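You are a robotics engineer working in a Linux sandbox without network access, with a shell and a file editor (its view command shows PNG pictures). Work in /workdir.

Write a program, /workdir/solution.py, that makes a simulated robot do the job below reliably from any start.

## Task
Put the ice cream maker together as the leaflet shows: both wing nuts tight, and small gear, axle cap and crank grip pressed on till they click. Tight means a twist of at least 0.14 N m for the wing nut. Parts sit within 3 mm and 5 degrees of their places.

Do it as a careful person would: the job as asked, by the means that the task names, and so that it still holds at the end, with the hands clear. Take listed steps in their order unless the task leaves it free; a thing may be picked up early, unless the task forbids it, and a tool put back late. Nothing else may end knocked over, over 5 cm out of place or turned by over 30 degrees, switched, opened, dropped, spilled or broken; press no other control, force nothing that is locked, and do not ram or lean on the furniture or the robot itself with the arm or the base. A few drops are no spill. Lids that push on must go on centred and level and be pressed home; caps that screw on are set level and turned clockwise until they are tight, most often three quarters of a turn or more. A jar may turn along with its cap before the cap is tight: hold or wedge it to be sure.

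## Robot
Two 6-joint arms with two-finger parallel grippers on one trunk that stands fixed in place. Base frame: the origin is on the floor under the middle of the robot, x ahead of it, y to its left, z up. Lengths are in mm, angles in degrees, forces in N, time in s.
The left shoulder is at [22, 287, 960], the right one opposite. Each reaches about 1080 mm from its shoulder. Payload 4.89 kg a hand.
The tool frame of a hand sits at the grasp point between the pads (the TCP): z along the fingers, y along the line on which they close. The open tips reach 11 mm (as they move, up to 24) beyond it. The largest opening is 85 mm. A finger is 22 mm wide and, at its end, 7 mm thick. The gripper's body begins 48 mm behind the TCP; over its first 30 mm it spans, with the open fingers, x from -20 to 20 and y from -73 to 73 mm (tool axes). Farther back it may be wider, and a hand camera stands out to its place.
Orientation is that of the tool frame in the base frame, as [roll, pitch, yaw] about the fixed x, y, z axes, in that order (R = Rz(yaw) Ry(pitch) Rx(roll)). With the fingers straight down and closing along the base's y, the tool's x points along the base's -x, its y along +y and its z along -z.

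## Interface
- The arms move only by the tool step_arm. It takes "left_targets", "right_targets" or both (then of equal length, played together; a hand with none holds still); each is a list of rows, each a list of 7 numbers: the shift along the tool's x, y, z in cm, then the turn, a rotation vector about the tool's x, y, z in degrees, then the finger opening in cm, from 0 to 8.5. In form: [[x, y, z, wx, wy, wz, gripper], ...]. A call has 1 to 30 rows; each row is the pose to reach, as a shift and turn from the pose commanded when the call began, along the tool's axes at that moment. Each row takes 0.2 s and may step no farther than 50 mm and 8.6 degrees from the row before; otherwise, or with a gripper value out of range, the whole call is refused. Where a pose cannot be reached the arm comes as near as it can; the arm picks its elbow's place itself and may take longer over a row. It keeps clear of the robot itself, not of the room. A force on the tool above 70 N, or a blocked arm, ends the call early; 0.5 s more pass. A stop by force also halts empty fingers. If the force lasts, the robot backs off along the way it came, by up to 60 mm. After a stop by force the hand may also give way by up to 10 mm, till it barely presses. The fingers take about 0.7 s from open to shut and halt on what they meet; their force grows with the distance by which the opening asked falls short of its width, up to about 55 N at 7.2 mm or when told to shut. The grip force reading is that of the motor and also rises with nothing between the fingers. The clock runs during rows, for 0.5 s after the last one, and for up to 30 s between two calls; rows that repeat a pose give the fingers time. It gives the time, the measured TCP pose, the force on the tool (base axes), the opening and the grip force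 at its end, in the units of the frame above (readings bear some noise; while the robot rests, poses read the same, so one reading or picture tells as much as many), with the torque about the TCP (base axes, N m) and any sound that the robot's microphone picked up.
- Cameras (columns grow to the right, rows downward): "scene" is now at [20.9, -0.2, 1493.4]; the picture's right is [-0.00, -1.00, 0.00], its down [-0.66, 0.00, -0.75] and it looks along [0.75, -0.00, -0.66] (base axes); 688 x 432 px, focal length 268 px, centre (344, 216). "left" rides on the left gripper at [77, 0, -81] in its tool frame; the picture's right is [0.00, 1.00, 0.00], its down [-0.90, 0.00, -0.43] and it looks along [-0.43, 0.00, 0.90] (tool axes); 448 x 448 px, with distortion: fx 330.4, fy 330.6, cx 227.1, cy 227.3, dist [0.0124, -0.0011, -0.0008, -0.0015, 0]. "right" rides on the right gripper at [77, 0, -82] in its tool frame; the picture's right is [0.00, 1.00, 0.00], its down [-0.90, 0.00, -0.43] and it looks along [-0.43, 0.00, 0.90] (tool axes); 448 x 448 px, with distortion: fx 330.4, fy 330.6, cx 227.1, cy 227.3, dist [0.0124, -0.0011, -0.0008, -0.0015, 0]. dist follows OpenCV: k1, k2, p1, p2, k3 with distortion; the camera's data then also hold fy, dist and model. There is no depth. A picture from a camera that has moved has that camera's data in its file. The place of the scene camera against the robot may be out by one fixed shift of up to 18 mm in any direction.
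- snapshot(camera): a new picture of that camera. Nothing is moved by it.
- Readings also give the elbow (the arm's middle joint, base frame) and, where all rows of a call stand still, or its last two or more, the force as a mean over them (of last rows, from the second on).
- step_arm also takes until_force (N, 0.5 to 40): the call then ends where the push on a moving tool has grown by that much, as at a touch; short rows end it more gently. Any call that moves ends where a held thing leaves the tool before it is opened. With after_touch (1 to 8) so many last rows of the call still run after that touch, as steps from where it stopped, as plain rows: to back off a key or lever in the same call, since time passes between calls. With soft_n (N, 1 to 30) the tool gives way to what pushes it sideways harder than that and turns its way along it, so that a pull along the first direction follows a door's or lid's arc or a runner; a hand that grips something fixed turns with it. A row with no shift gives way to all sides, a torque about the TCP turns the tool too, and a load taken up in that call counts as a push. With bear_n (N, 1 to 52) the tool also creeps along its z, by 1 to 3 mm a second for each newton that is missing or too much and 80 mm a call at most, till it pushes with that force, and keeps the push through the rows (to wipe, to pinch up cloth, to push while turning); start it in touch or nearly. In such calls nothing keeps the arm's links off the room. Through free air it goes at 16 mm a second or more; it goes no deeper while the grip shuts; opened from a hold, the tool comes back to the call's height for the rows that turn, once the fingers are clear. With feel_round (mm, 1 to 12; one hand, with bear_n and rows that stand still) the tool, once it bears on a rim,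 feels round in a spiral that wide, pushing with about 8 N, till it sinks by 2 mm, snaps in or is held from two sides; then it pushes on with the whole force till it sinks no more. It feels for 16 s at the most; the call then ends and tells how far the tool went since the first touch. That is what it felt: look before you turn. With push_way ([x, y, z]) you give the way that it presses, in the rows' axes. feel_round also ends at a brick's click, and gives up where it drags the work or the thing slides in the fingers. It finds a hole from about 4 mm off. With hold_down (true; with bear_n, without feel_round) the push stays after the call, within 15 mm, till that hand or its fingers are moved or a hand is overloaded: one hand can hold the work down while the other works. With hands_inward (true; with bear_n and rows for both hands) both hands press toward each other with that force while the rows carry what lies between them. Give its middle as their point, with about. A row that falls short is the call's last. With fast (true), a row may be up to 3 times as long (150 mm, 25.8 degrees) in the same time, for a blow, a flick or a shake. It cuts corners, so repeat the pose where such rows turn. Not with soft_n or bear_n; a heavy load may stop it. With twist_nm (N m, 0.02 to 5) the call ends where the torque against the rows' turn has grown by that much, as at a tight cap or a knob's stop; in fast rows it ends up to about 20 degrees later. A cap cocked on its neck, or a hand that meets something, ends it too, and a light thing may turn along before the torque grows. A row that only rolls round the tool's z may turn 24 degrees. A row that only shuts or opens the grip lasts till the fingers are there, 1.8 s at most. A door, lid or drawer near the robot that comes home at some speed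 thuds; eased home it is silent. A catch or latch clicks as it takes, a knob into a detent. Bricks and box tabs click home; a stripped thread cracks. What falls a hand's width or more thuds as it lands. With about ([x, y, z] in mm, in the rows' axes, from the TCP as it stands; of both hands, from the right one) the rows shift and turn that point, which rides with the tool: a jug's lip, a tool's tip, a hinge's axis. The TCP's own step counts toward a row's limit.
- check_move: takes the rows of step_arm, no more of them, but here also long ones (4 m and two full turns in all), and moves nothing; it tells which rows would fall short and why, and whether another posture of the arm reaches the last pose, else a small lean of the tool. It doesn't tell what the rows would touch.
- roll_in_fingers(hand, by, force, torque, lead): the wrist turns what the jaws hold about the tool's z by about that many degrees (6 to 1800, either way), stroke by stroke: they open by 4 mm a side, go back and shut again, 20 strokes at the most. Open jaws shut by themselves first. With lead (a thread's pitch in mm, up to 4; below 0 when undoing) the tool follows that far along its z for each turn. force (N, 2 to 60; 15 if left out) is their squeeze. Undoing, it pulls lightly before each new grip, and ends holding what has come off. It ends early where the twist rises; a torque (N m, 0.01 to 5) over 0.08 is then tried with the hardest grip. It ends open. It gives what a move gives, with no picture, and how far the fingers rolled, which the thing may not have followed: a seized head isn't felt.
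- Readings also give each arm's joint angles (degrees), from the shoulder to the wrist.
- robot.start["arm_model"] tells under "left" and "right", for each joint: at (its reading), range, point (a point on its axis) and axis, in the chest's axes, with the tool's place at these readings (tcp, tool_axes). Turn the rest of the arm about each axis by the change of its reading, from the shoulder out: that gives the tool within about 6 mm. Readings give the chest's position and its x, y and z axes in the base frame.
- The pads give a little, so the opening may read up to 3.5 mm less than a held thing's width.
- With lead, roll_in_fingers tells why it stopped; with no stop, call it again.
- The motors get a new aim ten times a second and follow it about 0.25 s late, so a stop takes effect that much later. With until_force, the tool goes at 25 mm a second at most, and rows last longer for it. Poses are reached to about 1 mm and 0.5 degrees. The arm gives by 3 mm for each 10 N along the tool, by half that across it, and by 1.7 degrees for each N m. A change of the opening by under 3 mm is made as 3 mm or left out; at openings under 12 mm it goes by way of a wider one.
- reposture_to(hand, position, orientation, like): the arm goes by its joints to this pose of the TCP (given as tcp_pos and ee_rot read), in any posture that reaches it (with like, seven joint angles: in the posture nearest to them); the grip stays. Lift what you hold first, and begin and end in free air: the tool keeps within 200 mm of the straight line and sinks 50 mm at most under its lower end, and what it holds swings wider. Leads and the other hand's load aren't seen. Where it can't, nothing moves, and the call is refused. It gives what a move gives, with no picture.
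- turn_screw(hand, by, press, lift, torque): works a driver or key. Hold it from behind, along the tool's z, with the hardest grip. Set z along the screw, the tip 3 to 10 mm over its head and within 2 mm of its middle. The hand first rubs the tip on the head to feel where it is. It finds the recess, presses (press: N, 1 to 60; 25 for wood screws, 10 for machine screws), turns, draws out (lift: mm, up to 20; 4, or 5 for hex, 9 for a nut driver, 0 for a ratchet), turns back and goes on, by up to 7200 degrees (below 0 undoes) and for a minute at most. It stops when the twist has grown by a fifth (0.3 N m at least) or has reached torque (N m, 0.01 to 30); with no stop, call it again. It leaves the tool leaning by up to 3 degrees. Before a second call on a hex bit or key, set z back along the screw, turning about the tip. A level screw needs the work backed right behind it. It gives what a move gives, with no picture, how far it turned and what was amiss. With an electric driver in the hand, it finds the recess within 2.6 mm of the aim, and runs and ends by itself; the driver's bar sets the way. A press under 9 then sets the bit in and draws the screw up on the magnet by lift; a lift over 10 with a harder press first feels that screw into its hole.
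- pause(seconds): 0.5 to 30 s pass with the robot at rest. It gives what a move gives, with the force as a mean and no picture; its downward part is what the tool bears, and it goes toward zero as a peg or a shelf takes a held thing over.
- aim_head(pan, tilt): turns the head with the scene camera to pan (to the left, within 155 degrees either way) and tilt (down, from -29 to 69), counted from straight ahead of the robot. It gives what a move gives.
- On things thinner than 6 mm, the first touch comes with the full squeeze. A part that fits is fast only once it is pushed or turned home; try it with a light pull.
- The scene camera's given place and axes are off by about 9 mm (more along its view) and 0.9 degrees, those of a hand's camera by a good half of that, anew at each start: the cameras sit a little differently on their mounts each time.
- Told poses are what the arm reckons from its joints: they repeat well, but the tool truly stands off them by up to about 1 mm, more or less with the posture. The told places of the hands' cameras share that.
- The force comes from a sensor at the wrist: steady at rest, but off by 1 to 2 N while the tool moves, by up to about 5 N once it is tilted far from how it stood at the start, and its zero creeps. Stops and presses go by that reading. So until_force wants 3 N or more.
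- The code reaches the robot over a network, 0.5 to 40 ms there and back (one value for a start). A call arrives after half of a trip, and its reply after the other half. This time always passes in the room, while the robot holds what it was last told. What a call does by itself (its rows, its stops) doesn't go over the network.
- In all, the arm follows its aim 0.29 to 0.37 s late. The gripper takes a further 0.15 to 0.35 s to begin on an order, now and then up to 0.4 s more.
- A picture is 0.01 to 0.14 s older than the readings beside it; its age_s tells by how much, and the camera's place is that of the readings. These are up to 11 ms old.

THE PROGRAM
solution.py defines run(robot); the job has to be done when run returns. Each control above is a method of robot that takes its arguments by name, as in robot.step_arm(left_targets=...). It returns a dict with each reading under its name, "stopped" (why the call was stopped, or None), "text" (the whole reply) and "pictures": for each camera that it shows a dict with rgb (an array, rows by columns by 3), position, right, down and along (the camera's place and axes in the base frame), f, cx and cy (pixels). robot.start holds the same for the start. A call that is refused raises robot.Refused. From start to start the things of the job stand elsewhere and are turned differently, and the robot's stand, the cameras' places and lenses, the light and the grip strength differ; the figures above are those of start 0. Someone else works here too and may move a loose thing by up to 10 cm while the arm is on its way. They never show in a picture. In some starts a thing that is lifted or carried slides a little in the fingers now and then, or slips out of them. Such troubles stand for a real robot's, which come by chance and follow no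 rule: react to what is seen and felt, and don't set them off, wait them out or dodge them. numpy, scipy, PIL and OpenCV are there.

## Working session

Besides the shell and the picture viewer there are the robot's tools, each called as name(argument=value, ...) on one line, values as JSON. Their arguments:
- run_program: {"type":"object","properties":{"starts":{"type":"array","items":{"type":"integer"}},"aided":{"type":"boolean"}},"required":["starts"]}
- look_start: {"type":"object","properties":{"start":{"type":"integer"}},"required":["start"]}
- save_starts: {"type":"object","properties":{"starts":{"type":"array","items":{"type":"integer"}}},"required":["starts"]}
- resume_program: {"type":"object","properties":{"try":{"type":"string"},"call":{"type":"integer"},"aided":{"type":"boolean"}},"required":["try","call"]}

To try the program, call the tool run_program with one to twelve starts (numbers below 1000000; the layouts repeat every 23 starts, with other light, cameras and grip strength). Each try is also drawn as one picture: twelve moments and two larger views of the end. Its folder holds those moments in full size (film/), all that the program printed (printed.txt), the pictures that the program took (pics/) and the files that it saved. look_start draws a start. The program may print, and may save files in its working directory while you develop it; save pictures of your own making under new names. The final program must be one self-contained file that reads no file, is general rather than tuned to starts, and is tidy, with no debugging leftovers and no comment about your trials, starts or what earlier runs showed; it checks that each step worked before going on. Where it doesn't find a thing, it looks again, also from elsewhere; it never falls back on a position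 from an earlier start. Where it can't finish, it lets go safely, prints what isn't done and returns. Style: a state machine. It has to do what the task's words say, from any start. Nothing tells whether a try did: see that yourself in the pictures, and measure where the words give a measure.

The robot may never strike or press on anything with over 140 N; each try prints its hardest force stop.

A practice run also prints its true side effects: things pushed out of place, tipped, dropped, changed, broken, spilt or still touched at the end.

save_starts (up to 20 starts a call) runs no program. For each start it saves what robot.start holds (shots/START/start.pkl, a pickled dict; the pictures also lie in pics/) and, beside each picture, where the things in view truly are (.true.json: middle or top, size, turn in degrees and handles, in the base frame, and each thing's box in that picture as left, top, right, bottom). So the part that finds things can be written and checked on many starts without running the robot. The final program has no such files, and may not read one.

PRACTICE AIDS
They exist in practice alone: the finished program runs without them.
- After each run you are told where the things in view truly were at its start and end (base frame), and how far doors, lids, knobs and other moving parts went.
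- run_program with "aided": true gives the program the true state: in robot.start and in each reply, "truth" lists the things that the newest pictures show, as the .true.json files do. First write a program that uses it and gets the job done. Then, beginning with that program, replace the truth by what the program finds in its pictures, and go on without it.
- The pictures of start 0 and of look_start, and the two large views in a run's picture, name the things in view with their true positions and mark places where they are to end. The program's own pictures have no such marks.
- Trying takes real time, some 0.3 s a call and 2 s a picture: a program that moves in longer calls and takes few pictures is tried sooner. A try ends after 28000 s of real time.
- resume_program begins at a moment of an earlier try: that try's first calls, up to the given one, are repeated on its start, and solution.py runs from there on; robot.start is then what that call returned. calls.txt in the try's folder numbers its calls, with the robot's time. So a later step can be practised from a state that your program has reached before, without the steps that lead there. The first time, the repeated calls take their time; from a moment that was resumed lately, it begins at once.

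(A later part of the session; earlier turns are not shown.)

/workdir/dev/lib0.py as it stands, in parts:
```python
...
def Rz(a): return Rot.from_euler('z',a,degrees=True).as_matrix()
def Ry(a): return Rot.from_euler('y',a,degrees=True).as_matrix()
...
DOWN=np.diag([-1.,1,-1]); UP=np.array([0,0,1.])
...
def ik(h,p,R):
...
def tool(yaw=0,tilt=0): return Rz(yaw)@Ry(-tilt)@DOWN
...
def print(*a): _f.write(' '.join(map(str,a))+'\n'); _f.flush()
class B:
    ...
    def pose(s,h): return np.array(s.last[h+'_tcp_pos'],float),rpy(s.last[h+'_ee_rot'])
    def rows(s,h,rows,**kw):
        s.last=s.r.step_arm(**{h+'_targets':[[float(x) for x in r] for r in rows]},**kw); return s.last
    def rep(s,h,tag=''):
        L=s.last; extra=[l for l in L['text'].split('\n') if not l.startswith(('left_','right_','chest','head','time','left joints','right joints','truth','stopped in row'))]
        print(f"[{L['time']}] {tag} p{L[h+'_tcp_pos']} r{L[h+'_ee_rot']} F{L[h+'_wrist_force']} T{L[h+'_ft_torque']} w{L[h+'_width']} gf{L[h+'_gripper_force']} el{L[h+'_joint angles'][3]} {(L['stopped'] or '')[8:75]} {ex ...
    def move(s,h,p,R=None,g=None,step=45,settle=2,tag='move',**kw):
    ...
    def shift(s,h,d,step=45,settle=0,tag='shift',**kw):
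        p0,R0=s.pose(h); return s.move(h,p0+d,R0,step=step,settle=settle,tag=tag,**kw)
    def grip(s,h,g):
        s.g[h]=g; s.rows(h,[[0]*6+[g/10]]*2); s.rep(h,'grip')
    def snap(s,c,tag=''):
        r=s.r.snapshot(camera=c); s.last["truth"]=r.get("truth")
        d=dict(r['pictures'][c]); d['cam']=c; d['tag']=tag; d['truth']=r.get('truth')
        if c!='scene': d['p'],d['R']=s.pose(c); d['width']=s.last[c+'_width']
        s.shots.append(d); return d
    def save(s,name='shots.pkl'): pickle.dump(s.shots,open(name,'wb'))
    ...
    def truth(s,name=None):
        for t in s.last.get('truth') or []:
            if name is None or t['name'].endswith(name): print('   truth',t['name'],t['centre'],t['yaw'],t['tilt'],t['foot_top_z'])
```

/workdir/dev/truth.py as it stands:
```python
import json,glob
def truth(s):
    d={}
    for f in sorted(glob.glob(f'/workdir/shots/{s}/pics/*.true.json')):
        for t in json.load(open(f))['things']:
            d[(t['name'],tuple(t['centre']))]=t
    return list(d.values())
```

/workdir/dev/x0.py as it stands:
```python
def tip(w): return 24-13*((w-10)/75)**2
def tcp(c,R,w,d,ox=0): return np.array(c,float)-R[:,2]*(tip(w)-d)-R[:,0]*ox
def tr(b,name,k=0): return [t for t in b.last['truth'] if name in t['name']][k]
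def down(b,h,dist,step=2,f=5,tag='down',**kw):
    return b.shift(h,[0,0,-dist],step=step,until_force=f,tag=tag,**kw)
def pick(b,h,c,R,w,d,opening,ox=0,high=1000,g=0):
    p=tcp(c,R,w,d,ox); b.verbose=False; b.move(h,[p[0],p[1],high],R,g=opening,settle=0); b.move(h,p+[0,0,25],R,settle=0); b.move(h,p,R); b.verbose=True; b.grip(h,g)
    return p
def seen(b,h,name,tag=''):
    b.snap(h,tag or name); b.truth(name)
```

```bash
cd /workdir; cat dev/lib0.py dev/x0.py > solution.py; cat >> solution.py <<'EOF'
def near(b,name,p): return min([t for t in b.last['truth'] if name in t['name']],key=lambda t:np.linalg.norm(np.array(t['centre'])-p))
def run(robot):
    b=B(robot); h='left'
    try:
        b.verbose=False
        R=tool(-49,0); b.move(h,[644,173,900],R,g=26); b.snap(h,'nut'); t=near(b,'nut',[644,173,768]); print(t)
        c=np.array([*t['centre'][:2],761.]); p=pick(b,h,c,R,14,0,26,high=850)
        b.move(h,p+[0,0,190],R,settle=0); R=tool(0,0)
        q=np.array([840,73.5,p[2]+130+8]); b.move(h,q+[0,0,40],R,settle=0); b.move(h,q,R,settle=3); seen(b,h,'nut')
        down(b,h,24,2); seen(b,h,'nut'); b.truth('tub'); b.truth('bridge')
        for k in range(6):
            n=6 if k==0 else 8
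            a=120 if k==0 else 180
            b.rows(h,[[0,0,0,0,0,a*(i+1)/n,0] for i in range(n)],bear_n=4,twist_nm=0.25); b.rep(h,'turn'); seen(b,h,'nut'); b.truth('tub')
            st=b.last['stopped']
            b.grip(h,44)
            if st: break
            b.rows(h,[[0,0,0,0,0,-180*(i+1)/8,4.4] for i in range(8)]); b.rep(h,'back'); b.grip(h,0)
        b.shift(h,[0,0,70]); seen(b,h,'nut')
        b.verbose=False
        R=tool(-55,25); b.move(h,[727,87,960],R,g=44); b.snap(h,'lying'); t=near(b,'nut',[727,87,766]); print(t)
        hd=t['yaw']+270; a=Rz(hd)@[1,0,0]; R=tool(hd-180,25)
        c=np.array(t['centre'])+a*3.8; c[2]=766
        p=pick(b,h,c,R,33,3.0,44,ox=3.5,high=850)
        b.move(h,p+[0,0,100],R); seen(b,h,'nut')
        off=R.T@(c-p)
        R2=tool(140,-65); print(ik(h,np.array([840,-73.5,950])-R2@off,R2))
        b.move(h,[727,60,970],R,settle=0)
        q=np.array([840,-73.5,889+12.8+8])-R2@off
        b.move(h,q+[0,0,60],R2,settle=0); b.move(h,q,R2,settle=3); seen(b,h,'nut')
        down(b,h,24,2); seen(b,h,'nut'); b.grip(h,44); b.shift(h,[0,0,60]); seen(b,h,'nut')
    finally:
        b.save()
EOF
python - <<'EOF'
import sys; sys.path.insert(0,'/workdir/dev')
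from lib0 import *
for y in range(-180,180,20):
    R=tool(y,-65); q=ik('left',[840,-73.5,915],R); print(y,R[:,2].round(2),None if q is None else q.round())
EOF
```

```text
Traceback (most recent call last):
  File "<stdin>", line 4, in <module>
  File "/workdir/dev/lib0.py", line 31, in print
    def print(*a): _f.write(' '.join(map(str,a))+'\n'); _f.flush()
                   ^^^^^^^^
AttributeError: 'NoneType' object has no attribute 'write'
```

```bash
cd /workdir; sed -i 's/^def print(\*a): _f.write/def print(*a): (_f or __import__("sys").stdout).write/; s/; _f.flush()$/; _f and _f.flush()/' dev/lib0.py; python - <<'EOF'
import sys; sys.path.insert(0,'/workdir/dev')
from lib0 import *
for y in range(-180,180,20):
    R=tool(y,-65); q=ik('left',[840,-73.5,915],R); print(y,R[:,2].round(2),None if q is None else q.round())
print(ik('left',[727,87,780],tool(-55,25)))
EOF
```

```text
-180 [ 0.91  0.   -0.42] [  31.   61.   65.  188.  118. -166.]
-160 [ 0.85  0.31 -0.42] [  35.   67.   52.  170.  138. -149.]
-140 [ 0.69  0.58 -0.42] [  37.   73.   34.  132.  152. -118.]
-120 [ 0.45  0.78 -0.42] None
-100 [ 0.16  0.89 -0.42] None
-80 [-0.16  0.89 -0.42] None
-60 [-0.45  0.78 -0.42] None
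-40 [-0.69  0.58 -0.42] None
-20 [-0.85  0.31 -0.42] None
0 [-0.91  0.   -0.42] None
20 [-0.85 -0.31 -0.42] None
40 [-0.69 -0.58 -0.42] None
60 [-0.45 -0.78 -0.42] None
80 [-0.16 -0.89 -0.42] [ 10.  64.  45. 109.  25.  90.]
100 [ 0.16 -0.89 -0.42] [ 11.  61.  62. 160.  32. 132.]
120 [ 0.45 -0.78 -0.42] [ 14.  59.  70. 185.  49. 156.]
140 [ 0.69 -0.58 -0.42] [ 19.  57.  75. 195.  71. 171.]
160 [ 0.85 -0.31 -0.42] [  25.   58.   73.  196.   95. -178.]
[ 10.51676007  43.89181478  95.70697373 158.00054321  72.77475844
 -41.67244593]
```

```bash
cd /workdir; python - <<'EOF'
import pickle
s=pickle.load(open('shots/27/start.pkl','rb'))
print(s.keys())
for j in s['arm_model']['left'].items(): print(j)
EOF
tail -n +$(grep -n "^def near" solution.py | cut -d: -f1) solution.py | sed 's/tool(140,-65)/tool(115,-65)/' > /tmp/e.py; cat dev/lib0.py dev/x0.py /tmp/e.py > solution.py; python dev/mock.py 27; cat /tmp/mock/log.txt | grep -v truth | cut -c1-150 | tail -8
```

```text
dict_keys(['stopped', 'text', 'time', 'left_tcp_pos', 'left_ee_rot', 'left_wrist_force', 'left_ft_torque', 'left_width', 'left_gripper_force', 'left_joint angles', 'left_elbow', 'right_tcp_pos', 'right_ee_rot', 'right_wrist_force', 'right_ft_torque', 'right_width', 'right_gripper_force', 'right_joint angles', 'right_elbow', 'chest position', 'chest axes', 'head pan, tilt', 'pictures', 'arm_model'])
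('at', [16.67, 7.42, 0.0, 87.55, 94.97, 89.99, 16.67])
('range', [[-170.0, 170.0], [-95.0, 112.0], [0.0, 0.0], [2.0, 164.0], [-66.0, 273.0], [-170.0, 170.0], [-175.0, 175.0]])
('point', [[60.0, 420.0, 0.0], [20.4, 287.8, 0.0], [20.4, 287.8, 0.0], [110.6, 397.5, 421.4], [484.7, 285.5, 387.5], [448.3, 163.9, 387.5], [544.1, 135.2, 287.5]])
('axis', [[0.0, 0.0, -1.0], [0.2868, 0.958, 0.0], [0.0, 0.0, 0.0], [0.2868, 0.958, 0.0], [-0.2868, -0.958, 0.0], [0.958, -0.2868, -0.0001], [0.0001, 0.0001, 1.0]])
('slides', [False, False, False, False, False, False, False])
('tcp', [544.0, 135.2, 145.4])
('tool_axes', [[-1.0, 0.0, 0.0001], [0.0, 1.0, -0.0001], [-0.0001, -0.0001, -1.0]])
calls 61 time 73.0
[ 11.67333725  53.90645825  72.33228178 178.25761223  43.37224005
 150.42349095]
[61.1] move p[727.0,60.0,970.0] r[180.0,25.0,125.0] F[0.0,0.0,0.0] T[0.0,0.0,0.0] w0.0 gf0.2 el87.5  
[66.8] move p[831.8,-55.9,975.0] r[180.0,-65.0,-65.0] F[0.0,0.0,0.0] T[0.0,0.0,0.0] w0.0 gf0.2 el87.5  
[68.3] move p[831.8,-55.9,915.0] r[-180.0,-65.0,-65.0] F[0.0,0.0,0.0] T[0.0,0.0,0.0] w0.0 gf0.2 el87.5  
[71.2] down p[831.8,-55.9,891.0] r[180.0,-65.0,-65.0] F[0.0,0.0,0.0] T[0.0,0.0,0.0] w0.0 gf0.2 el87.5  
[72.1] grip p[831.8,-55.9,891.0] r[180.0,-65.0,-65.0] F[0.0,0.0,0.0] T[0.0,0.0,0.0] w44.0 gf0.2 el87.5  
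[73.0] shift p[831.8,-55.9,951.0] r[180.0,-65.0,-65.0] F[0.0,0.0,0.0] T[0.0,0.0,0.0] w44.0 gf0.2 el87.5  
```

resume_program(try="008_start27", call=87, aided=true)

```text
start 27: the program ran to its end; ended at 201 s after 61 calls; force stops 0; side effects: none; picture: runs/009_start27/film.png
truly, at the start (base frame, mm): cream can middle [837.0, 172.0, 798.0], turned 26.0 degrees; dasher middle [725.0, 170.0, 820.0], turned -90.0 degrees; can cover middle [870.0, 290.0, 770.0], turned -90.0 degrees; gear bridge middle [861.0, -230.0, 786.0], turned -90.0 degrees; flanged bush middle [791.0, 411.0, 767.0], turned 78.0 degrees; wheel spacer middle [882.0, 378.0, 763.0], turned 116.0 degrees; crank wheel middle [715.0, -180.0, 774.0], turned -90.0 degrees; wing nut middle [728.0, 88.0, 766.0], turned -145.0 degrees; wing nut middle [644.0, 173.0, 768.0], turned -49.0 degrees; small gear middle [833.0, -382.0, 764.0], turned -162.0 degrees; axle cap middle [680.0, -285.0, 767.0], turned -90.0 degrees; crank grip middle [700.0, -329.0, 770.0], turned 176.0 degrees; ice cream maker work board middle [790.0, 0.0, 774.0], turned -90.0 degrees
truly, at the end (base frame, mm): cream can middle [802.0, 45.0, 810.0], turned 11.0 degrees; can cover middle [801.0, 45.0, 854.0], turned -100.0 degrees; gear bridge middle [822.0, 39.0, 886.0], turned -105.0 degrees; crank wheel middle [715.0, -180.0, 774.0], turned -90.0 degrees; wing nut middle [728.0, 91.0, 765.0], turned -151.0 degrees; small gear middle [833.0, -382.0, 764.0], turned -162.0 degrees; axle cap middle [680.0, -285.0, 767.0], turned -90.0 degrees; crank grip middle [700.0, -334.0, 770.0], turned -106.0 degrees; ice cream maker tub middle [802.0, 45.0, 824.0], turned -105.0 degrees; ice cream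 maker work board middle [790.0, 0.0, 774.0], turned -90.0 degrees; ice cream maker leaflet middle [1117.0, -5.0, 883.0], turned -105.0 degrees
```

```bash
cd /workdir; cat runs/009_start27/log.txt | cut -c1-260
```

```text
{'name': 'wing nut', 'centre': [644.0, 173.0, 768.0], 'size': [33.0, 14.0, 18.0], 'yaw': -49.0, 'tilt': 0, 'foot_top_z': [759.0, 777.0]}
[118.0] grip p[643.9,172.7,784.3] r[-179.6,0.2,130.8] F[-0.3,0.1,0.6] T[-0.02,-0.05,-0.02] w14.1 gf54.7 el100.4  
[119.7] move p[643.3,172.8,975.8] r[-180.0,0.0,131.3] F[-0.1,0.0,0.0] T[0.0,-0.03,0.01] w14.1 gf55.0 el89.6  
[121.9] move p[840.4,72.9,962.7] r[179.7,-0.1,179.7] F[-0.4,-0.2,0.0] T[0.01,-0.08,-0.01] w14.1 gf54.9 el32.8  
[123.3] move p[839.6,73.6,922.8] r[-179.8,0.0,-179.8] F[-0.3,-0.2,0.5] T[0.03,-0.07,-0.01] w14.1 gf54.9 el39.0  
   truth wing nut [726.0, 87.0, 766.0] -145.0 90 [754.0, 777.0]
   truth wing nut [840.0, 73.0, 906.0] 0.0 1 [897.0, 916.0]
[126.1] down p[839.6,74.1,907.8] r[-179.8,0.0,-179.8] F[0.4,0.2,1.1] T[-0.03,-0.03,0.01] w14.1 gf54.6 el40.7 in row 11 (left hand): the force on the tool changed by as much as  
   truth wing nut [726.0, 87.0, 766.0] -145.0 90 [754.0, 777.0]
   truth wing nut [840.0, 74.0, 891.0] 0.0 0 [882.0, 900.0]
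   truth ice cream maker tub [840.0, 0.0, 824.0] -90.0 0 [759.0, 889.0]
   truth gear bridge [861.0, 1.0, 886.0] -90.0 0 [867.0, 906.0]
[128.0] turn p[839.5,74.1,907.4] r[179.8,0.1,60.0] F[0.9,-0.1,3.6] T[0.04,0.08,0.03] w14.1 gf54.6 el41.1  
   truth wing nut [726.0, 87.0, 766.0] -145.0 90 [754.0, 777.0]
   truth wing nut [840.0, 74.0, 891.0] -120.0 0 [882.0, 900.0]
   truth ice cream maker tub [839.0, 0.0, 824.0] -90.0 0 [759.0, 889.0]
[129.6] grip p[839.6,74.0,906.3] r[179.8,0.1,60.0] F[-0.1,-0.3,0.6] T[0.07,-0.03,0.01] w44.8 gf0.0 el41.2  
[131.8] back p[840.1,73.5,906.3] r[-180.0,0.2,-119.8] F[-0.4,-0.5,0.6] T[0.08,-0.08,0.01] w44.8 gf0.0 el40.6  
[133.5] grip p[839.9,73.6,906.2] r[-180.0,0.2,-119.8] F[-1.0,0.7,0.4] T[0.09,-0.03,0.04] w14.1 gf54.5 el40.6  
[135.9] turn p[840.1,74.1,905.6] r[-180.0,-0.2,60.1] F[-1.0,2.1,4.4] T[0.14,0.1,0.03] w14.1 gf54.7 el40.8  
   truth wing nut [726.0, 87.0, 766.0] -145.0 90 [754.0, 777.0]
   truth wing nut [840.0, 74.0, 890.0] 60.0 0 [881.0, 899.0]
   truth ice cream maker tub [840.0, 0.0, 824.0] -90.0 0 [759.0, 889.0]
[137.8] grip p[840.1,74.1,905.6] r[-180.0,-0.2,60.0] F[-0.2,-0.3,0.2] T[0.08,-0.05,0.01] w44.8 gf0.0 el40.8  
[140.1] back p[840.0,73.2,903.8] r[-180.0,-0.1,-119.9] F[-0.4,-0.1,0.7] T[0.02,-0.06,0.01] w44.8 gf0.0 el40.8  
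[141.7] grip p[839.8,73.3,903.9] r[-180.0,-0.1,-119.9] F[-0.9,0.6,0.5] T[0.04,-0.06,0.0] w14.1 gf54.5 el40.8  
[144.2] turn p[840.5,74.3,903.4] r[-179.9,-0.1,60.1] F[-0.9,2.0,3.7] T[0.08,0.06,0.03] w14.1 gf54.9 el40.5  
   truth wing nut [726.0, 87.0, 766.0] -145.0 90 [754.0, 777.0]
   truth wing nut [840.0, 74.0, 890.0] -121.0 0 [881.0, 899.0]
   truth ice cream maker tub [840.0, 0.0, 824.0] -90.0 0 [759.0, 889.0]
[145.8] grip p[839.8,73.7,901.8] r[179.9,0.3,60.1] F[-0.4,-0.1,0.5] T[0.01,-0.04,0.01] w44.8 gf0.0 el41.3  
[148.1] back p[839.6,73.2,901.7] r[180.0,0.1,-119.7] F[0.0,-0.3,0.9] T[0.04,0.01,0.01] w44.8 gf0.0 el41.2  
[149.7] grip p[839.6,73.3,901.5] r[180.0,0.1,-119.8] F[-0.1,0.1,0.8] T[0.01,-0.04,-0.02] w14.1 gf54.4 el41.2  
[152.2] turn p[840.5,74.4,900.9] r[-180.0,0.0,60.1] F[-0.7,2.0,4.2] T[0.07,0.02,0.01] w14.1 gf54.6 el41.0  
   truth wing nut [726.0, 87.0, 766.0] -145.0 90 [754.0, 777.0]
   truth wing nut [840.0, 74.0, 889.0] 59.0 0 [880.0, 898.0]
   truth ice cream maker tub [840.0, 0.0, 824.0] -90.0 0 [759.0, 889.0]
[154.1] grip p[840.4,74.5,901.0] r[180.0,0.0,59.9] F[-0.5,-0.7,0.7] T[0.11,-0.08,-0.01] w44.4 gf0.1 el41.1  
[156.3] back p[839.9,73.9,899.4] r[-179.7,0.2,-119.7] F[-0.4,-0.1,0.2] T[0.02,-0.07,-0.03] w44.4 gf0.1 el41.8  
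[157.9] grip p[839.9,74.1,900.1] r[-179.7,0.2,-119.8] F[-0.6,0.2,2.2] T[0.05,-0.03,-0.03] w14.1 gf55.0 el41.8  
[161.7] turn p[839.8,74.0,899.9] r[-180.0,0.0,60.2] F[0.1,-0.5,3.2] T[0.07,-0.1,0.14] w14.1 gf55.1 el41.2  
   truth wing nut [726.0, 87.0, 766.0] -145.0 90 [754.0, 777.0]
   truth wing nut [840.0, 74.0, 889.0] -120.0 0 [880.0, 898.0]
   truth ice cream maker tub [840.0, 0.0, 824.0] -90.0 0 [759.0, 889.0]
[163.4] grip p[840.0,73.7,898.4] r[-180.0,0.0,60.2] F[-0.1,0.1,0.7] T[0.0,-0.03,-0.01] w44.4 gf0.1 el41.4  
[165.6] back p[840.0,73.5,898.4] r[-179.9,0.2,-119.7] F[-0.5,0.0,0.3] T[0.01,-0.09,0.0] w44.4 gf0.1 el41.7  
[167.3] grip p[839.6,73.6,899.9] r[-179.9,0.2,-119.8] F[-1.1,0.4,3.5] T[0.05,-0.06,-0.01] w14.1 gf54.3 el41.6  
[170.6] turn p[840.1,74.3,899.9] r[180.0,0.0,60.3] F[-0.2,2.0,3.5] T[0.08,-0.06,0.18] w14.1 gf54.9 el41.2  
   truth wing nut [726.0, 87.0, 766.0] -145.0 90 [754.0, 777.0]
   truth wing nut [840.0, 74.0, 888.0] 60.0 0 [879.0, 897.0]
   truth ice cream maker tub [840.0, 0.0, 824.0] -90.0 0 [759.0, 889.0]
[172.1] grip p[840.3,73.2,898.8] r[180.0,0.0,60.2] F[-0.4,0.3,0.2] T[-0.03,-0.07,0.0] w44.4 gf0.1 el41.1  
[174.3] back p[840.4,73.5,899.0] r[-179.9,0.2,-119.9] F[-0.4,-0.1,0.5] T[0.01,-0.07,0.0] w44.4 gf0.2 el41.4  
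[176.0] grip p[839.9,73.9,900.0] r[-180.0,0.2,-119.9] F[-1.2,1.1,2.6] T[0.05,0.02,-0.03] w14.1 gf54.4 el41.4  
[177.1] shift p[839.3,73.6,968.5] r[179.5,1.0,-119.9] F[-0.5,0.0,-7.6] T[0.57,-0.06,0.0] w14.1 gf54.5 el32.3  
   truth wing nut [726.0, 87.0, 766.0] -145.0 90 [754.0, 777.0]
   truth wing nut [839.0, 74.0, 957.0] 61.0 3 [947.0, 967.0]
{'name': 'wing nut', 'centre': [726.0, 87.0, 766.0], 'size': [33.0, 14.0, 18.0], 'yaw': -145.0, 'tilt': 90, 'foot_top_z': [754.0, 777.0]}
[186.9] grip p[719.9,93.9,791.9] r[-179.6,25.1,125.0] F[-7.7,1.3,13.8] T[-0.11,0.03,-0.03] w0.0 gf44.9 el97.3  
[187.9] move p[722.5,94.6,865.4] r[179.9,24.8,125.0] F[-0.5,0.0,-0.2] T[0.01,-0.08,0.01] w0.0 gf43.7 el95.5 in row 3 (left hand): the held thing left the tool; the commanded p 
   truth wing nut [728.0, 91.0, 765.0] -151.0 121 [754.0, 776.0]
   truth wing nut [820.0, 116.0, 888.0] 46.0 0 [879.0, 897.0]
[ 11.67333725  53.90645825  72.33228178 178.25761223  43.37224005
 150.42349095]
[189.2] move p[726.2,60.1,969.8] r[-180.0,24.8,125.0] F[-0.4,0.2,0.2] T[0.02,-0.09,0.02] w0.0 gf44.8 el86.9  
[195.0] move p[832.5,-55.5,975.9] r[-179.8,-65.3,-65.2] F[-1.4,1.6,0.7] T[-0.06,-0.09,0.12] w0.0 gf43.5 el72.0  
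[196.7] move p[831.5,-56.2,914.8] r[-179.9,-65.1,-65.1] F[-1.6,1.3,0.8] T[-0.01,-0.1,0.19] w0.0 gf44.5 el72.4  
   truth wing nut [728.0, 91.0, 765.0] -151.0 121 [754.0, 776.0]
   truth wing nut [820.0, 116.0, 888.0] 46.0 0 [879.0, 897.0]
[198.7] down p[831.6,-56.0,905.8] r[-179.7,-64.7,-65.2] F[-1.4,1.3,1.0] T[0.01,-0.07,0.13] w0.0 gf44.0 el72.4 in row 7 (left hand): the force on the tool changed by as much as w 
   truth wing nut [728.0, 91.0, 765.0] -151.0 121 [754.0, 776.0]
   truth wing nut [820.0, 116.0, 888.0] 46.0 0 [879.0, 897.0]
[200.4] grip p[831.6,-55.9,906.0] r[-179.7,-64.8,-65.2] F[-1.5,1.6,0.6] T[-0.04,-0.11,0.14] w44.0 gf0.2 el72.4  
[201.4] shift p[831.4,-55.8,966.1] r[-179.8,-64.7,-65.1] F[-1.4,1.3,0.0] T[-0.12,-0.13,0.11] w44.0 gf0.0 el72.4  
   truth wing nut [728.0, 91.0, 765.0] -151.0 121 [754.0, 776.0]
   truth wing nut [820.0, 116.0, 888.0] 46.0 0 [879.0, 897.0]
```

View /workdir/runs/009_start27/film.png

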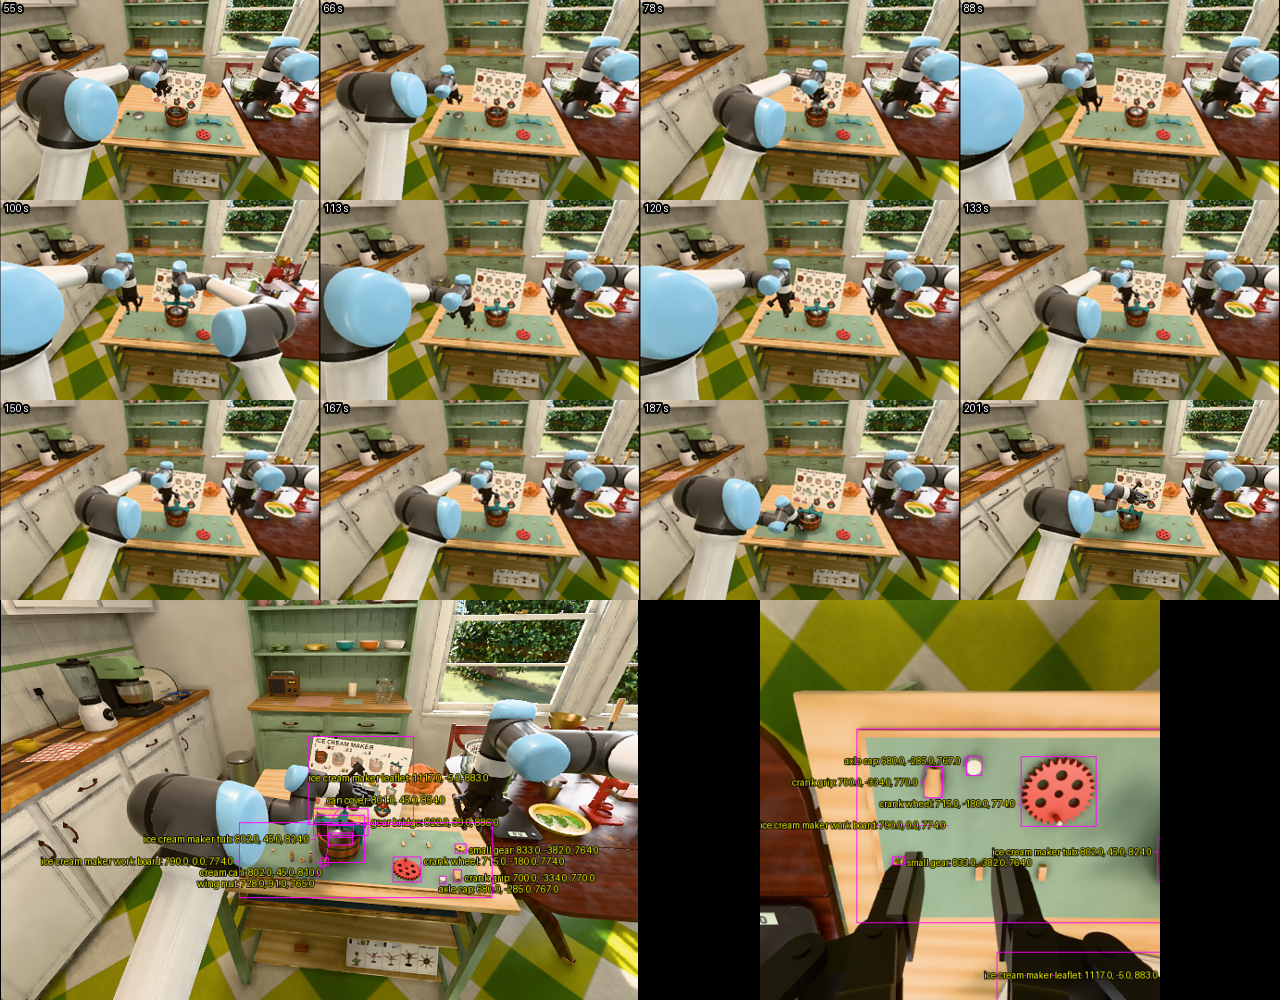

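```bash
cd /workdir; grep -n "172.1\|174.3\|153\|145.8\|148.1" runs/009_start27/calls.txt; cat dev/lib0.py dev/x0.py > solution.py; cat >> dev/x0.py <<'EOF'
def near(b,name,p): return min([t for t in b.last['truth'] if name in t['name']],key=lambda t:np.linalg.norm(np.array(t['centre'])-p))
EOF
cat > /tmp/e.py <<'EOF'
def fork(b,h,c,yaw,lean,n,z,fast=False):
    """yaw = wing heading now (tool aligned to it)"""
    L=Ry(-lean); a=np.array([c[0],c[1],z+7.])
    def P(y): R=L@tool(y,0); return a-R[:,2]*(tip(17)-3),R
    b.verbose=False; b.move(h,*P(yaw),g=44); b.verbose=True
    for k in range(n):
        tot=215 if k==0 else 192
        m=9 if k==0 else 8
        b.rows(h,[[0]*6+[1.7]]+[[0,0,0,0,0,tot*(i+1)/m,1.7] for i in range(m)],twist_nm=0.2); b.rep(h,'fork')
        st=b.last['stopped']
        if st or k%2: seen(b,h,'nut'); b.truth('tub')
        if st:
            for j in range(3):
                b.rows(h,[[0,0,0,0,0,0,1.7]]*3); b.rep(h,'hold')
                if b.last[h+'_ft_torque'][2]>0.24: break
                b.rows(h,[[0,0,0,0,0,3*(i+1),1.7] for i in range(6)],twist_nm=0.06); b.rep(h,'more')
            seen(b,h,'nut'); b.truth('tub'); b.grip(h,44); return
        if fast: b.rows(h,[[0]*6+[4.4]]+[[0,0,0,0,0,-192*(i+1)/3,4.4] for i in range(3)],fast=True)
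        else: b.rows(h,[[0]*6+[4.4]]+[[0,0,0,0,0,-192*(i+1)/8,4.4] for i in range(8)])
        b.rep(h,'back')
def run(robot):
    b=B(robot); h='left'
    try:
        fork(b,h,(840,73.5),60,6,9,879)
        b.shift(h,[0,0,70]); b.verbose=False
        R=tool(-55,0); b.move(h,[727,87,960],R,g=44); b.snap(h,'lying'); t=near(b,'nut',[727,87,766]); print(t)
        hd=t['yaw']+270; a=Rz(hd)@[1,0,0]; R=tool(hd-180,0)
        c=np.array(t['centre'])+a*3.8; c[2]=759+tip(44)
        b.move(h,c+[0,0,8],R); b.verbose=True; down(b,h,12,2,f=3); b.shift(h,[0,0,2.5]); b.grip(h,0)
        p=b.pose(h)[0]; b.shift(h,[0,0,130]); seen(b,h,'nut')
        cc=np.array(t['centre'],float); off=R.T@(cc-p); R2=tool(110,-62)
        q=np.array([760,290,759+11.5])-R2@off; print(ik(h,q,R2))
        b.move(h,[760,250,900],R,settle=0); b.move(h,q+[0,0,100],R2,settle=0); b.move(h,q+[0,0,8],R2); seen(b,h,'nut'); down(b,h,14,2,f=3); seen(b,h,'nut')
        b.grip(h,46); b.shift(h,[0,0,80]); seen(b,h,'nut'); t=near(b,'nut',[760,290,766])
        if t['tilt']>10: return
        y=(t['yaw']+90)%180-90; R=tool(y,0); b.move(h,[760,290,880],R,g=26)
        c=np.array([*t['centre'][:2],761.]); p=pick(b,h,c,R,14,0,26,high=850)
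        b.move(h,p+[0,0,190],R,settle=0); R=tool(0,0)
        q=np.array([840,-73.5,p[2]+130+8]); R=tool(0,0)
        print(ik(h,q,R)); R=Ry(-0)@R
        b.save()
    finally:
        b.save()
EOF
cat dev/lib0.py dev/x0.py /tmp/e.py > solution.py; python dev/mock.py 27; cat /tmp/mock/log.txt | grep -v truth | cut -c1-150 | tail -18
```

```text
112:112 145.8 s step_arm
113:113 148.1 s step_arm
127:127 172.1 s step_arm
128:128 174.3 s step_arm
[5.2] fork p[837.8,73.5,906.8] r[177.5,-5.4,25.1] F[0.0,0.0,0.0] T[0.0,0.0,0.0] w17.0 gf0.2 el87.5  Traceback (most recent call last):
  File "/workdir/dev/mock.py", line 31, in <module>
    runpy.run_path('/workdir/solution.py')['run'](m); print('calls',m.n,'time',m.st['time'])
    ~~~~~~~~~~~~~~~~~~~~~~~~~~~~~~~~~~~~~~~~~~~~~^^^
  File "/workdir/solution.py", line 119, in run
    fork(b,h,(840,73.5),60,6,9,879)
    ~~~~^^^^^^^^^^^^^^^^^^^^^^^^^^^
  File "/workdir/solution.py", line 114, in fork
    else: b.rows(h,[[0]*6+[4.4]]+[[0,0,0,0,0,-192*(i+1)/8,4.4] for i in range(8)])
          ~~~~~~^^^^^^^^^^^^^^^^^^^^^^^^^^^^^^^^^^^^^^^^^^^^^^^^^^^^^^^^^^^^^^^^^^
  File "/workdir/solution.py", line 37, in rows
    s.last=s.r.step_arm(**{h+'_targets':[[float(x) for x in r] for r in rows]},**kw); return s.last
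           ~~~~~~~~~~~~^^^^^^^^^^^^^^^^^^^^^^^^^^^^^^^^^^^^^^^^^^^^^^^^^^^^^^^^^^^^^
  File "/workdir/dev/mock.py", line 20, in step_arm
    assert np.linalg.norm(p-pp)<=50.01 and (np.linalg.norm(w)<=8.6 or (np.hypot(*w[:2])<1e-3 and abs(w[2])<=24)) and 0<=r[6]<=8.5,(r,w)
           ^^^^^^^^^^^^^^^^^^^^^^^^^^^^^^^^^^^^^^^^^^^^^^^^^^^^^^^^^^^^^^^^^^^^^^^^^^^^^^^^^^^^^^^^^^^^^^^^^^^^^^^^^^^^^^^^^^^^^^
AssertionError: ([0.0, 0.0, 0.0, 0.0, 0.0, -24.0, 4.4], array([ 1.42532938e-16, -1.02199315e-16, -2.40000000e+01]))
```

```bash
cd /workdir; python - <<'EOF'
s=open('/tmp/e.py').read().replace('192','190')
i=s.index("        y=(t['yaw']+90)%180-90")
s=s[:i]+"""        y=(t['yaw']+90)%180-90; R=tool(y,12); b.move(h,[760,290,880],R,g=26)
        c=np.array([*t['centre'][:2],765.]); p=pick(b,h,c,R,14,2,26,high=850); off=R.T@(c-p)
        b.move(h,p+[0,0,190],R,settle=0); R=tool(-30,12)
        q=np.array([840,-73.5,889+6+8])-R@off
        b.move(h,q+[0,0,40],R,settle=0); b.move(h,q,R,settle=3); seen(b,h,'nut')
        down(b,h,24,2); seen(b,h,'nut'); b.grip(h,30); b.shift(h,[0,0,60]); seen(b,h,'nut'); b.move(h,[650,300,1000],DOWN)
        h='right'; b.move(h,[840,-73.5,960],tool(150,0),g=44); fork(b,h,(840,-73.5),150,0,14,882,fast=True)
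        b.shift(h,[0,0,60]); seen(b,h,'nut'); b.move(h,[650,-300,1020],DOWN)
    finally:
        b.save()
"""
open('/tmp/e.py','w').write(s)
EOF
cat dev/lib0.py dev/x0.py /tmp/e.py > solution.py; python -c "
import sys; sys.path.insert(0,'dev')
from lib0 import *
print(ik('right',[840,-73.5,910],tool(150,0)),ik('right',[840,-73.5,910],tool(-65,0)),ik('left',[760,290,780],tool(110,-62)),ik('left',[840,-73.5,920],tool(-30,12)))"
sed -i 's/assert np.linalg.norm(p-pp)<=50.01/assert kw.get("fast") or np.linalg.norm(p-pp)<=50.01/' dev/mock.py; python dev/mock.py 27; cat /tmp/mock/log.txt | grep -v truth | cut -c1-150 | tail -8
```

```text
[  14.91942274   56.25648093   40.19964096   96.45612189   90.
 -135.08057726] [14.91942274 56.25648093 40.19964096 96.45612189 90.         79.91942274] [-18.70482244  50.18188082 100.79823625 153.41431874  28.02751801
  92.75713859] [ 23.62287176  61.49077729  32.43074559 105.84940407  88.67673868
  -6.23888374]
calls 96 time 151.8
[137.9] fork p[840.0,-73.5,909.9] r[-180.0,0.0,115.0] F[0.0,0.0,0.0] T[0.0,0.0,0.0] w17.0 gf0.0 el107.9  
[139.2] back p[840.0,-73.5,909.9] r[180.0,0.0,-55.0] F[0.0,0.0,0.0] T[0.0,0.0,0.0] w44.0 gf0.0 el107.9  
[141.5] fork p[840.0,-73.5,909.9] r[-180.0,0.0,115.0] F[0.0,0.0,0.0] T[0.0,0.0,0.0] w17.0 gf0.0 el107.9  
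[142.8] back p[840.0,-73.5,909.9] r[180.0,0.0,-55.0] F[0.0,0.0,0.0] T[0.0,0.0,0.0] w44.0 gf0.0 el107.9  
[145.1] fork p[840.0,-73.5,909.9] r[-180.0,0.0,115.0] F[0.0,0.0,0.0] T[0.0,0.0,0.0] w17.0 gf0.0 el107.9  
[146.4] back p[840.0,-73.5,909.9] r[180.0,0.0,-55.0] F[0.0,0.0,0.0] T[0.0,0.0,0.0] w44.0 gf0.0 el107.9  
[147.3] shift p[840.0,-73.5,969.9] r[180.0,0.0,-55.0] F[0.0,0.0,0.0] T[0.0,0.0,0.0] w44.0 gf0.0 el107.9  
[151.8] move p[650.0,-300.0,1020.0] r[180.0,0.0,180.0] F[0.0,0.0,0.0] T[0.0,0.0,0.0] w44.0 gf0.0 el107.9  
```

resume_program(try="009_start27", call=128, aided=true)

```text
start 27: the program crashed; ended at 285 s after 63 calls; force stops 1, the hardest at 70 N; side effects: none; picture: runs/010_start27/film.png
truly, at the start (base frame, mm): cream can middle [837.0, 172.0, 798.0], turned 26.0 degrees; dasher middle [725.0, 170.0, 820.0], turned -90.0 degrees; can cover middle [870.0, 290.0, 770.0], turned -90.0 degrees; gear bridge middle [861.0, -230.0, 786.0], turned -90.0 degrees; flanged bush middle [791.0, 411.0, 767.0], turned 78.0 degrees; wheel spacer middle [882.0, 378.0, 763.0], turned 116.0 degrees; crank wheel middle [715.0, -180.0, 774.0], turned -90.0 degrees; wing nut middle [728.0, 88.0, 766.0], turned -145.0 degrees; wing nut middle [644.0, 173.0, 768.0], turned -49.0 degrees; small gear middle [833.0, -382.0, 764.0], turned -162.0 degrees; axle cap middle [680.0, -285.0, 767.0], turned -90.0 degrees; crank grip middle [700.0, -329.0, 770.0], turned 176.0 degrees; ice cream maker work board middle [790.0, 0.0, 774.0], turned -90.0 degrees
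truly, at the end (base frame, mm): cream can middle [827.0, 1.0, 810.0], turned 14.0 degrees; dasher middle [827.0, 0.0, 835.0], turned -99.0 degrees; can cover middle [827.0, 0.0, 854.0], turned -99.0 degrees; gear bridge middle [849.0, -3.0, 886.0], turned -99.0 degrees; flanged bush middle [791.0, 411.0, 767.0], turned 78.0 degrees; wheel spacer middle [882.0, 378.0, 763.0], turned 116.0 degrees; crank wheel middle [715.0, -180.0, 774.0], turned -90.0 degrees; wing nut middle [838.0, -71.0, 885.0], turned 144.0 degrees; axle cap middle [680.0, -285.0, 767.0], turned -90.0 degrees; ice cream maker tub middle [828.0, 1.0, 824.0], turned -100.0 degrees; ice cream maker work board middle [790.0, 0.0, 774.0], turned -90.0 degrees; ice cream maker leaflet middle [1117.0, -5.0, 883.0], turned -105.0 degrees; herb stand work board middle [875.0, 0.0, 513.0], turned -90.0 degrees
Traceback (most recent call last):
  File "solution.py", line 137, in run
    h='right'; b.move(h,[840,-73.5,960],tool(150,0),g=44); fork(b,h,(840,-73.5),150,0,14,882,fast=True)
                                                           ~~~~^^^^^^^^^^^^^^^^^^^^^^^^^^^^^^^^^^^^^^^^
  File "solution.py", line 113, in fork
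    if fast: b.rows(h,[[0]*6+[4.4]]+[[0,0,0,0,0,-190*(i+1)/3,4.4] for i in range(3)],fast=True)
             ~~~~~~^^^^^^^^^^^^^^^^^^^^^^^^^^^^^^^^^^^^^^^^^^^^^^^^^^^^^^^^^^^^^^^^^^^^^^^^^^^^
  File "solution.py", line 37, in rows
    s.last=s.r.step_arm(**{h+'_targets':[[float(x) for x in r] for r in rows]},**kw); return s.last
           ~~~~~~~~~~~~^^^^^^^^^^^^^^^^^^^^^^^^^^^^^^^^^^^^^^^^^^^^^^^^^^^^^^^^^^^^^
Refused: row 2 steps farther than a row can; nothing moved
```

```bash
cd /workdir; cat runs/010_start27/log.txt | cut -c1-230
```

```text
[179.0] fork p[837.5,73.4,906.7] r[177.3,-5.4,25.4] F[-0.8,-0.1,0.2] T[0.08,0.01,0.02] w17.8 gf0.6 el50.6  
[182.0] back p[837.4,73.5,906.2] r[-176.3,4.6,-144.5] F[-0.5,-0.8,-0.2] T[0.12,-0.09,-0.02] w44.4 gf0.0 el50.5  
[184.8] fork p[837.2,73.1,906.7] r[177.2,-5.4,25.2] F[-1.0,-0.2,-0.2] T[0.08,-0.03,0.05] w17.8 gf0.7 el50.7  
   truth wing nut [726.0, 87.0, 766.0] -145.0 90 [754.0, 777.0]
   truth wing nut [840.0, 74.0, 887.0] 56.0 0 [878.0, 896.0]
   truth ice cream maker tub [840.0, 1.0, 824.0] -90.0 0 [759.0, 889.0]
[187.9] back p[837.1,73.2,906.5] r[-176.4,4.6,-144.5] F[-0.2,-0.3,0.3] T[0.05,-0.03,0.0] w44.8 gf0.1 el50.5  
[191.0] fork p[837.6,73.5,906.7] r[177.4,-5.3,25.2] F[-0.2,0.1,0.3] T[0.05,-0.02,0.03] w16.6 gf0.6 el50.4  
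[193.8] back p[837.2,73.4,907.0] r[-176.5,4.8,-144.7] F[-0.2,-0.1,0.5] T[0.01,-0.04,0.0] w43.7 gf0.1 el50.4  
[196.8] fork p[837.2,73.3,906.6] r[177.4,-5.4,25.3] F[-0.4,-0.1,0.2] T[0.07,-0.04,0.0] w17.0 gf0.6 el50.4  
   truth wing nut [726.0, 87.0, 766.0] -145.0 90 [754.0, 777.0]
   truth wing nut [840.0, 74.0, 886.0] 55.0 0 [877.0, 895.0]
   truth ice cream maker tub [840.0, 1.0, 824.0] -90.0 0 [759.0, 889.0]
[199.7] back p[837.2,73.8,906.1] r[-176.7,4.6,-144.5] F[-0.1,-0.2,0.3] T[0.04,-0.01,0.02] w44.0 gf0.0 el50.2  
[202.7] fork p[837.2,73.3,906.0] r[177.5,-5.4,25.1] F[-0.6,0.3,-0.6] T[0.0,0.04,0.03] w17.0 gf1.1 el50.4  
[205.7] back p[837.2,73.5,906.2] r[-176.4,4.8,-144.5] F[-0.2,-0.1,0.5] T[0.03,-0.05,0.0] w44.0 gf0.1 el50.5  
[208.5] fork p[837.4,73.6,906.4] r[177.4,-5.2,25.3] F[-0.4,0.2,0.7] T[0.03,-0.05,0.02] w17.0 gf0.7 el50.2  
   truth wing nut [726.0, 87.0, 766.0] -145.0 90 [754.0, 777.0]
   truth wing nut [840.0, 74.0, 885.0] 55.0 0 [876.0, 894.0]
   truth ice cream maker tub [840.0, 0.0, 824.0] -90.0 0 [759.0, 889.0]
[211.4] back p[837.3,73.5,906.3] r[-176.6,4.7,-144.9] F[-0.4,0.1,0.4] T[-0.01,-0.06,-0.01] w44.4 gf0.1 el50.2  
[214.3] fork p[837.4,73.4,906.4] r[175.8,-3.8,46.4] F[-3.9,2.9,2.4] T[-0.08,-0.05,-0.03] w12.9 gf9.8 el50.0 in row 9 (left hand): the torque grew by the amount asked; the comm 
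   truth wing nut [726.0, 87.0, 766.0] -145.0 90 [754.0, 777.0]
   truth wing nut [841.0, 73.0, 885.0] -119.0 0 [876.0, 894.0]
   truth ice cream maker tub [830.0, 1.0, 824.0] -99.0 0 [759.0, 889.0]
[215.2] hold p[837.6,73.5,906.7] r[175.6,-3.8,46.4] F[-0.2,0.0,1.2] T[0.04,-0.03,0.0] w16.6 gf0.0 el50.3 in row 3 (left hand): the held thing left the tool; the commanded p 
[217.5] more p[837.8,73.5,906.8] r[176.7,-4.8,29.5] F[0.4,-0.6,0.9] T[0.08,-0.02,0.05] w17.8 gf2.7 el50.4 in row 6 (left hand): the torque grew by the amount asked; the comm 
[218.7] hold p[837.8,73.5,906.8] r[176.7,-4.8,29.5] F[0.0,-0.9,0.5] T[0.09,-0.02,0.05] w17.8 gf2.3 el50.4  
[219.6] more p[837.9,73.6,906.8] r[176.9,-4.8,28.7] F[0.2,-0.9,0.3] T[0.06,-0.05,0.05] w17.0 gf1.0 el50.2 in row 3 (left hand): the torque grew by the amount asked; the comm 
[220.9] hold p[837.9,73.6,906.8] r[176.8,-4.8,28.6] F[-0.1,-0.9,0.0] T[0.04,-0.07,0.05] w17.0 gf1.8 el50.2  
[221.8] more p[838.1,73.7,906.7] r[177.0,-4.8,27.3] F[0.0,-0.8,0.6] T[0.06,-0.06,0.06] w17.0 gf1.3 el50.0 in row 3 (left hand): the torque grew by the amount asked; the comm 
   truth wing nut [726.0, 87.0, 766.0] -145.0 90 [754.0, 777.0]
   truth wing nut [840.0, 73.0, 885.0] -123.0 0 [876.0, 894.0]
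   truth ice cream maker tub [828.0, 1.0, 824.0] -100.0 0 [759.0, 889.0]
[223.3] grip p[838.0,73.7,906.7] r[177.0,-4.8,27.3] F[-0.5,-0.4,0.6] T[0.06,-0.07,0.01] w44.0 gf0.0 el50.0  
[224.3] shift p[837.9,73.9,976.6] r[177.0,-4.8,27.3] F[-0.2,-0.2,0.2] T[0.03,-0.03,0.0] w44.0 gf0.1 el43.1  
{'name': 'wing nut', 'centre': [726.0, 87.0, 766.0], 'size': [33.0, 14.0, 18.0], 'yaw': -145.0, 'tilt': 90, 'foot_top_z': [754.0, 777.0]}
[231.9] down p[723.9,89.4,780.7] r[-179.9,0.0,125.0] F[-1.2,-0.1,1.9] T[0.02,-0.14,0.02] w44.0 gf0.0 el78.5 in row 6 (left hand): the force on the tool changed by as much as w 
[232.8] shift p[723.8,89.4,782.6] r[-179.9,0.0,125.0] F[-0.7,-0.1,0.5] T[0.02,-0.11,0.02] w44.0 gf0.1 el78.5  
[234.0] grip p[724.9,88.8,790.2] r[180.0,0.2,125.0] F[-1.9,0.0,15.0] T[-0.05,0.04,0.01] w13.3 gf55.0 el78.2 in row 1 (left hand): the force on the tool passed its limit at 70  ['stops so far: 1,the hardest at 70 N']
[235.2] shift p[724.4,88.7,912.9] r[-179.9,-0.1,125.0] F[0.0,-0.1,0.2] T[0.04,-0.02,-0.02] w13.3 gf54.4 el72.3  ['stops so far: 1,the hardest at 70 N']
   truth wing nut [726.0, 86.0, 898.0] -144.0 90 [880.0, 916.0]
   truth wing nut [840.0, 73.0, 885.0] -123.0 0 [876.0, 894.0]
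[-20.60598127  48.66684915 101.88810265 149.4154383   28.00602621
  88.70939709]
[236.7] move p[760.3,250.9,900.5] r[-179.9,0.0,124.9] F[-0.7,-0.5,0.8] T[0.09,-0.11,0.0] w13.3 gf54.7 el78.1  ['stops so far: 1,the hardest at 70 N']
[242.4] move p[752.3,308.9,882.7] r[179.9,-62.2,-69.8] F[-1.5,1.5,0.5] T[-0.04,-0.12,0.17] w13.3 gf54.3 el102.4  ['stops so far: 1,the hardest at 70 N']
[244.0] move p[753.9,308.7,792.6] r[-179.8,-62.0,-70.3] F[-1.2,1.2,1.0] T[0.02,-0.06,0.15] w13.3 gf54.0 el101.9  ['stops so far: 1,the hardest at 70 N']
   truth wing nut [758.0, 298.0, 783.0] -50.0 28 [767.0, 799.0]
   truth wing nut [840.0, 73.0, 885.0] -123.0 0 [876.0, 894.0]
[246.4] down p[753.7,308.7,779.9] r[-179.8,-62.0,-70.2] F[-1.1,1.3,1.0] T[-0.02,-0.09,0.15] w13.3 gf54.9 el101.7 in row 7 (left hand): the force on the tool changed by as much as w ['stops so far: 1,the hardest at 70 N']
   truth wing nut [758.0, 298.0, 770.0] -50.0 28 [754.0, 787.0]
   truth wing nut [840.0, 73.0, 885.0] -123.0 0 [876.0, 894.0]
[248.2] grip p[753.7,308.7,779.9] r[-179.8,-62.0,-70.3] F[-1.4,1.4,0.7] T[-0.03,-0.09,0.15] w45.5 gf0.1 el101.7  ['stops so far: 1,the hardest at 70 N']
[249.3] shift p[753.3,309.1,859.4] r[-179.9,-61.9,-70.1] F[-1.6,1.5,0.0] T[-0.1,-0.14,0.17] w45.5 gf0.1 el102.5  ['stops so far: 1,the hardest at 70 N']
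   truth wing nut [756.0, 303.0, 768.0] -51.0 0 [759.0, 777.0]
   truth wing nut [840.0, 73.0, 885.0] -123.0 0 [876.0, 894.0]
[255.3] move p[759.9,290.2,880.0] r[179.8,11.8,128.8] F[-0.4,0.3,0.4] T[-0.04,-0.05,-0.01] w25.5 gf0.1 el89.7  ['stops so far: 1,the hardest at 70 N']
[259.9] grip p[753.3,306.5,786.0] r[-179.7,12.1,128.9] F[0.0,0.0,0.4] T[0.02,-0.03,0.02] w14.1 gf55.1 el94.4  ['stops so far: 1,the hardest at 70 N']
[261.5] move p[753.0,306.0,977.3] r[179.9,11.8,128.9] F[-0.2,-0.1,0.1] T[0.02,-0.05,-0.01] w14.1 gf54.7 el84.8  ['stops so far: 1,the hardest at 70 N']
[263.9] move p[837.0,-71.7,965.8] r[179.9,11.9,150.2] F[-0.4,0.7,0.3] T[-0.08,-0.03,-0.03] w14.1 gf54.2 el27.8  ['stops so far: 1,the hardest at 70 N']
[265.4] move p[836.0,-71.2,923.4] r[-179.8,12.2,150.1] F[0.1,0.2,0.8] T[-0.01,0.02,0.0] w14.1 gf54.6 el34.8  ['stops so far: 1,the hardest at 70 N']
   truth wing nut [840.0, -74.0, 905.0] -30.0 0 [896.0, 914.0]
   truth wing nut [840.0, 73.0, 885.0] -123.0 0 [876.0, 894.0]
[268.6] down p[836.0,-71.2,903.0] r[-179.8,12.2,150.1] F[-0.8,0.1,1.3] T[0.02,-0.09,0.01] w14.1 gf54.7 el36.6 in row 12 (left hand): the force on the tool changed by as much as  ['stops so far: 1,the hardest at 70 N']
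   truth wing nut [840.0, -74.0, 885.0] -30.0 0 [876.0, 894.0]
   truth wing nut [840.0, 73.0, 885.0] -123.0 0 [876.0, 894.0]
[270.3] grip p[836.1,-71.2,903.0] r[-179.8,12.2,150.1] F[-0.3,-0.1,0.8] T[0.02,-0.06,0.01] w30.3 gf0.0 el36.6  ['stops so far: 1,the hardest at 70 N']
[271.3] shift p[836.2,-71.3,962.9] r[-179.8,12.2,150.1] F[-0.1,0.1,0.3] T[0.01,-0.02,-0.03] w30.3 gf0.1 el29.6  ['stops so far: 1,the hardest at 70 N']
   truth wing nut [840.0, -74.0, 885.0] -30.0 0 [876.0, 894.0]
   truth wing nut [840.0, 73.0, 885.0] -123.0 0 [876.0, 894.0]
[274.4] move p[650.6,300.5,1000.6] r[179.8,0.1,180.0] F[-0.5,0.0,1.1] T[0.0,-0.08,0.0] w30.3 gf0.0 el92.9  ['stops so far: 1,the hardest at 70 N']
[279.9] move p[839.6,-73.2,959.6] r[179.8,0.0,-30.0] F[0.6,0.1,0.9] T[-0.01,0.08,0.0] w43.7 gf0.0 el33.7  ['stops so far: 1,the hardest at 70 N']
[284.6] fork p[840.1,-73.3,910.2] r[179.8,0.0,115.1] F[0.5,0.2,1.5] T[-0.02,0.07,-0.02] w16.6 gf0.0 el40.5  ['stops so far: 1,the hardest at 70 N']
```

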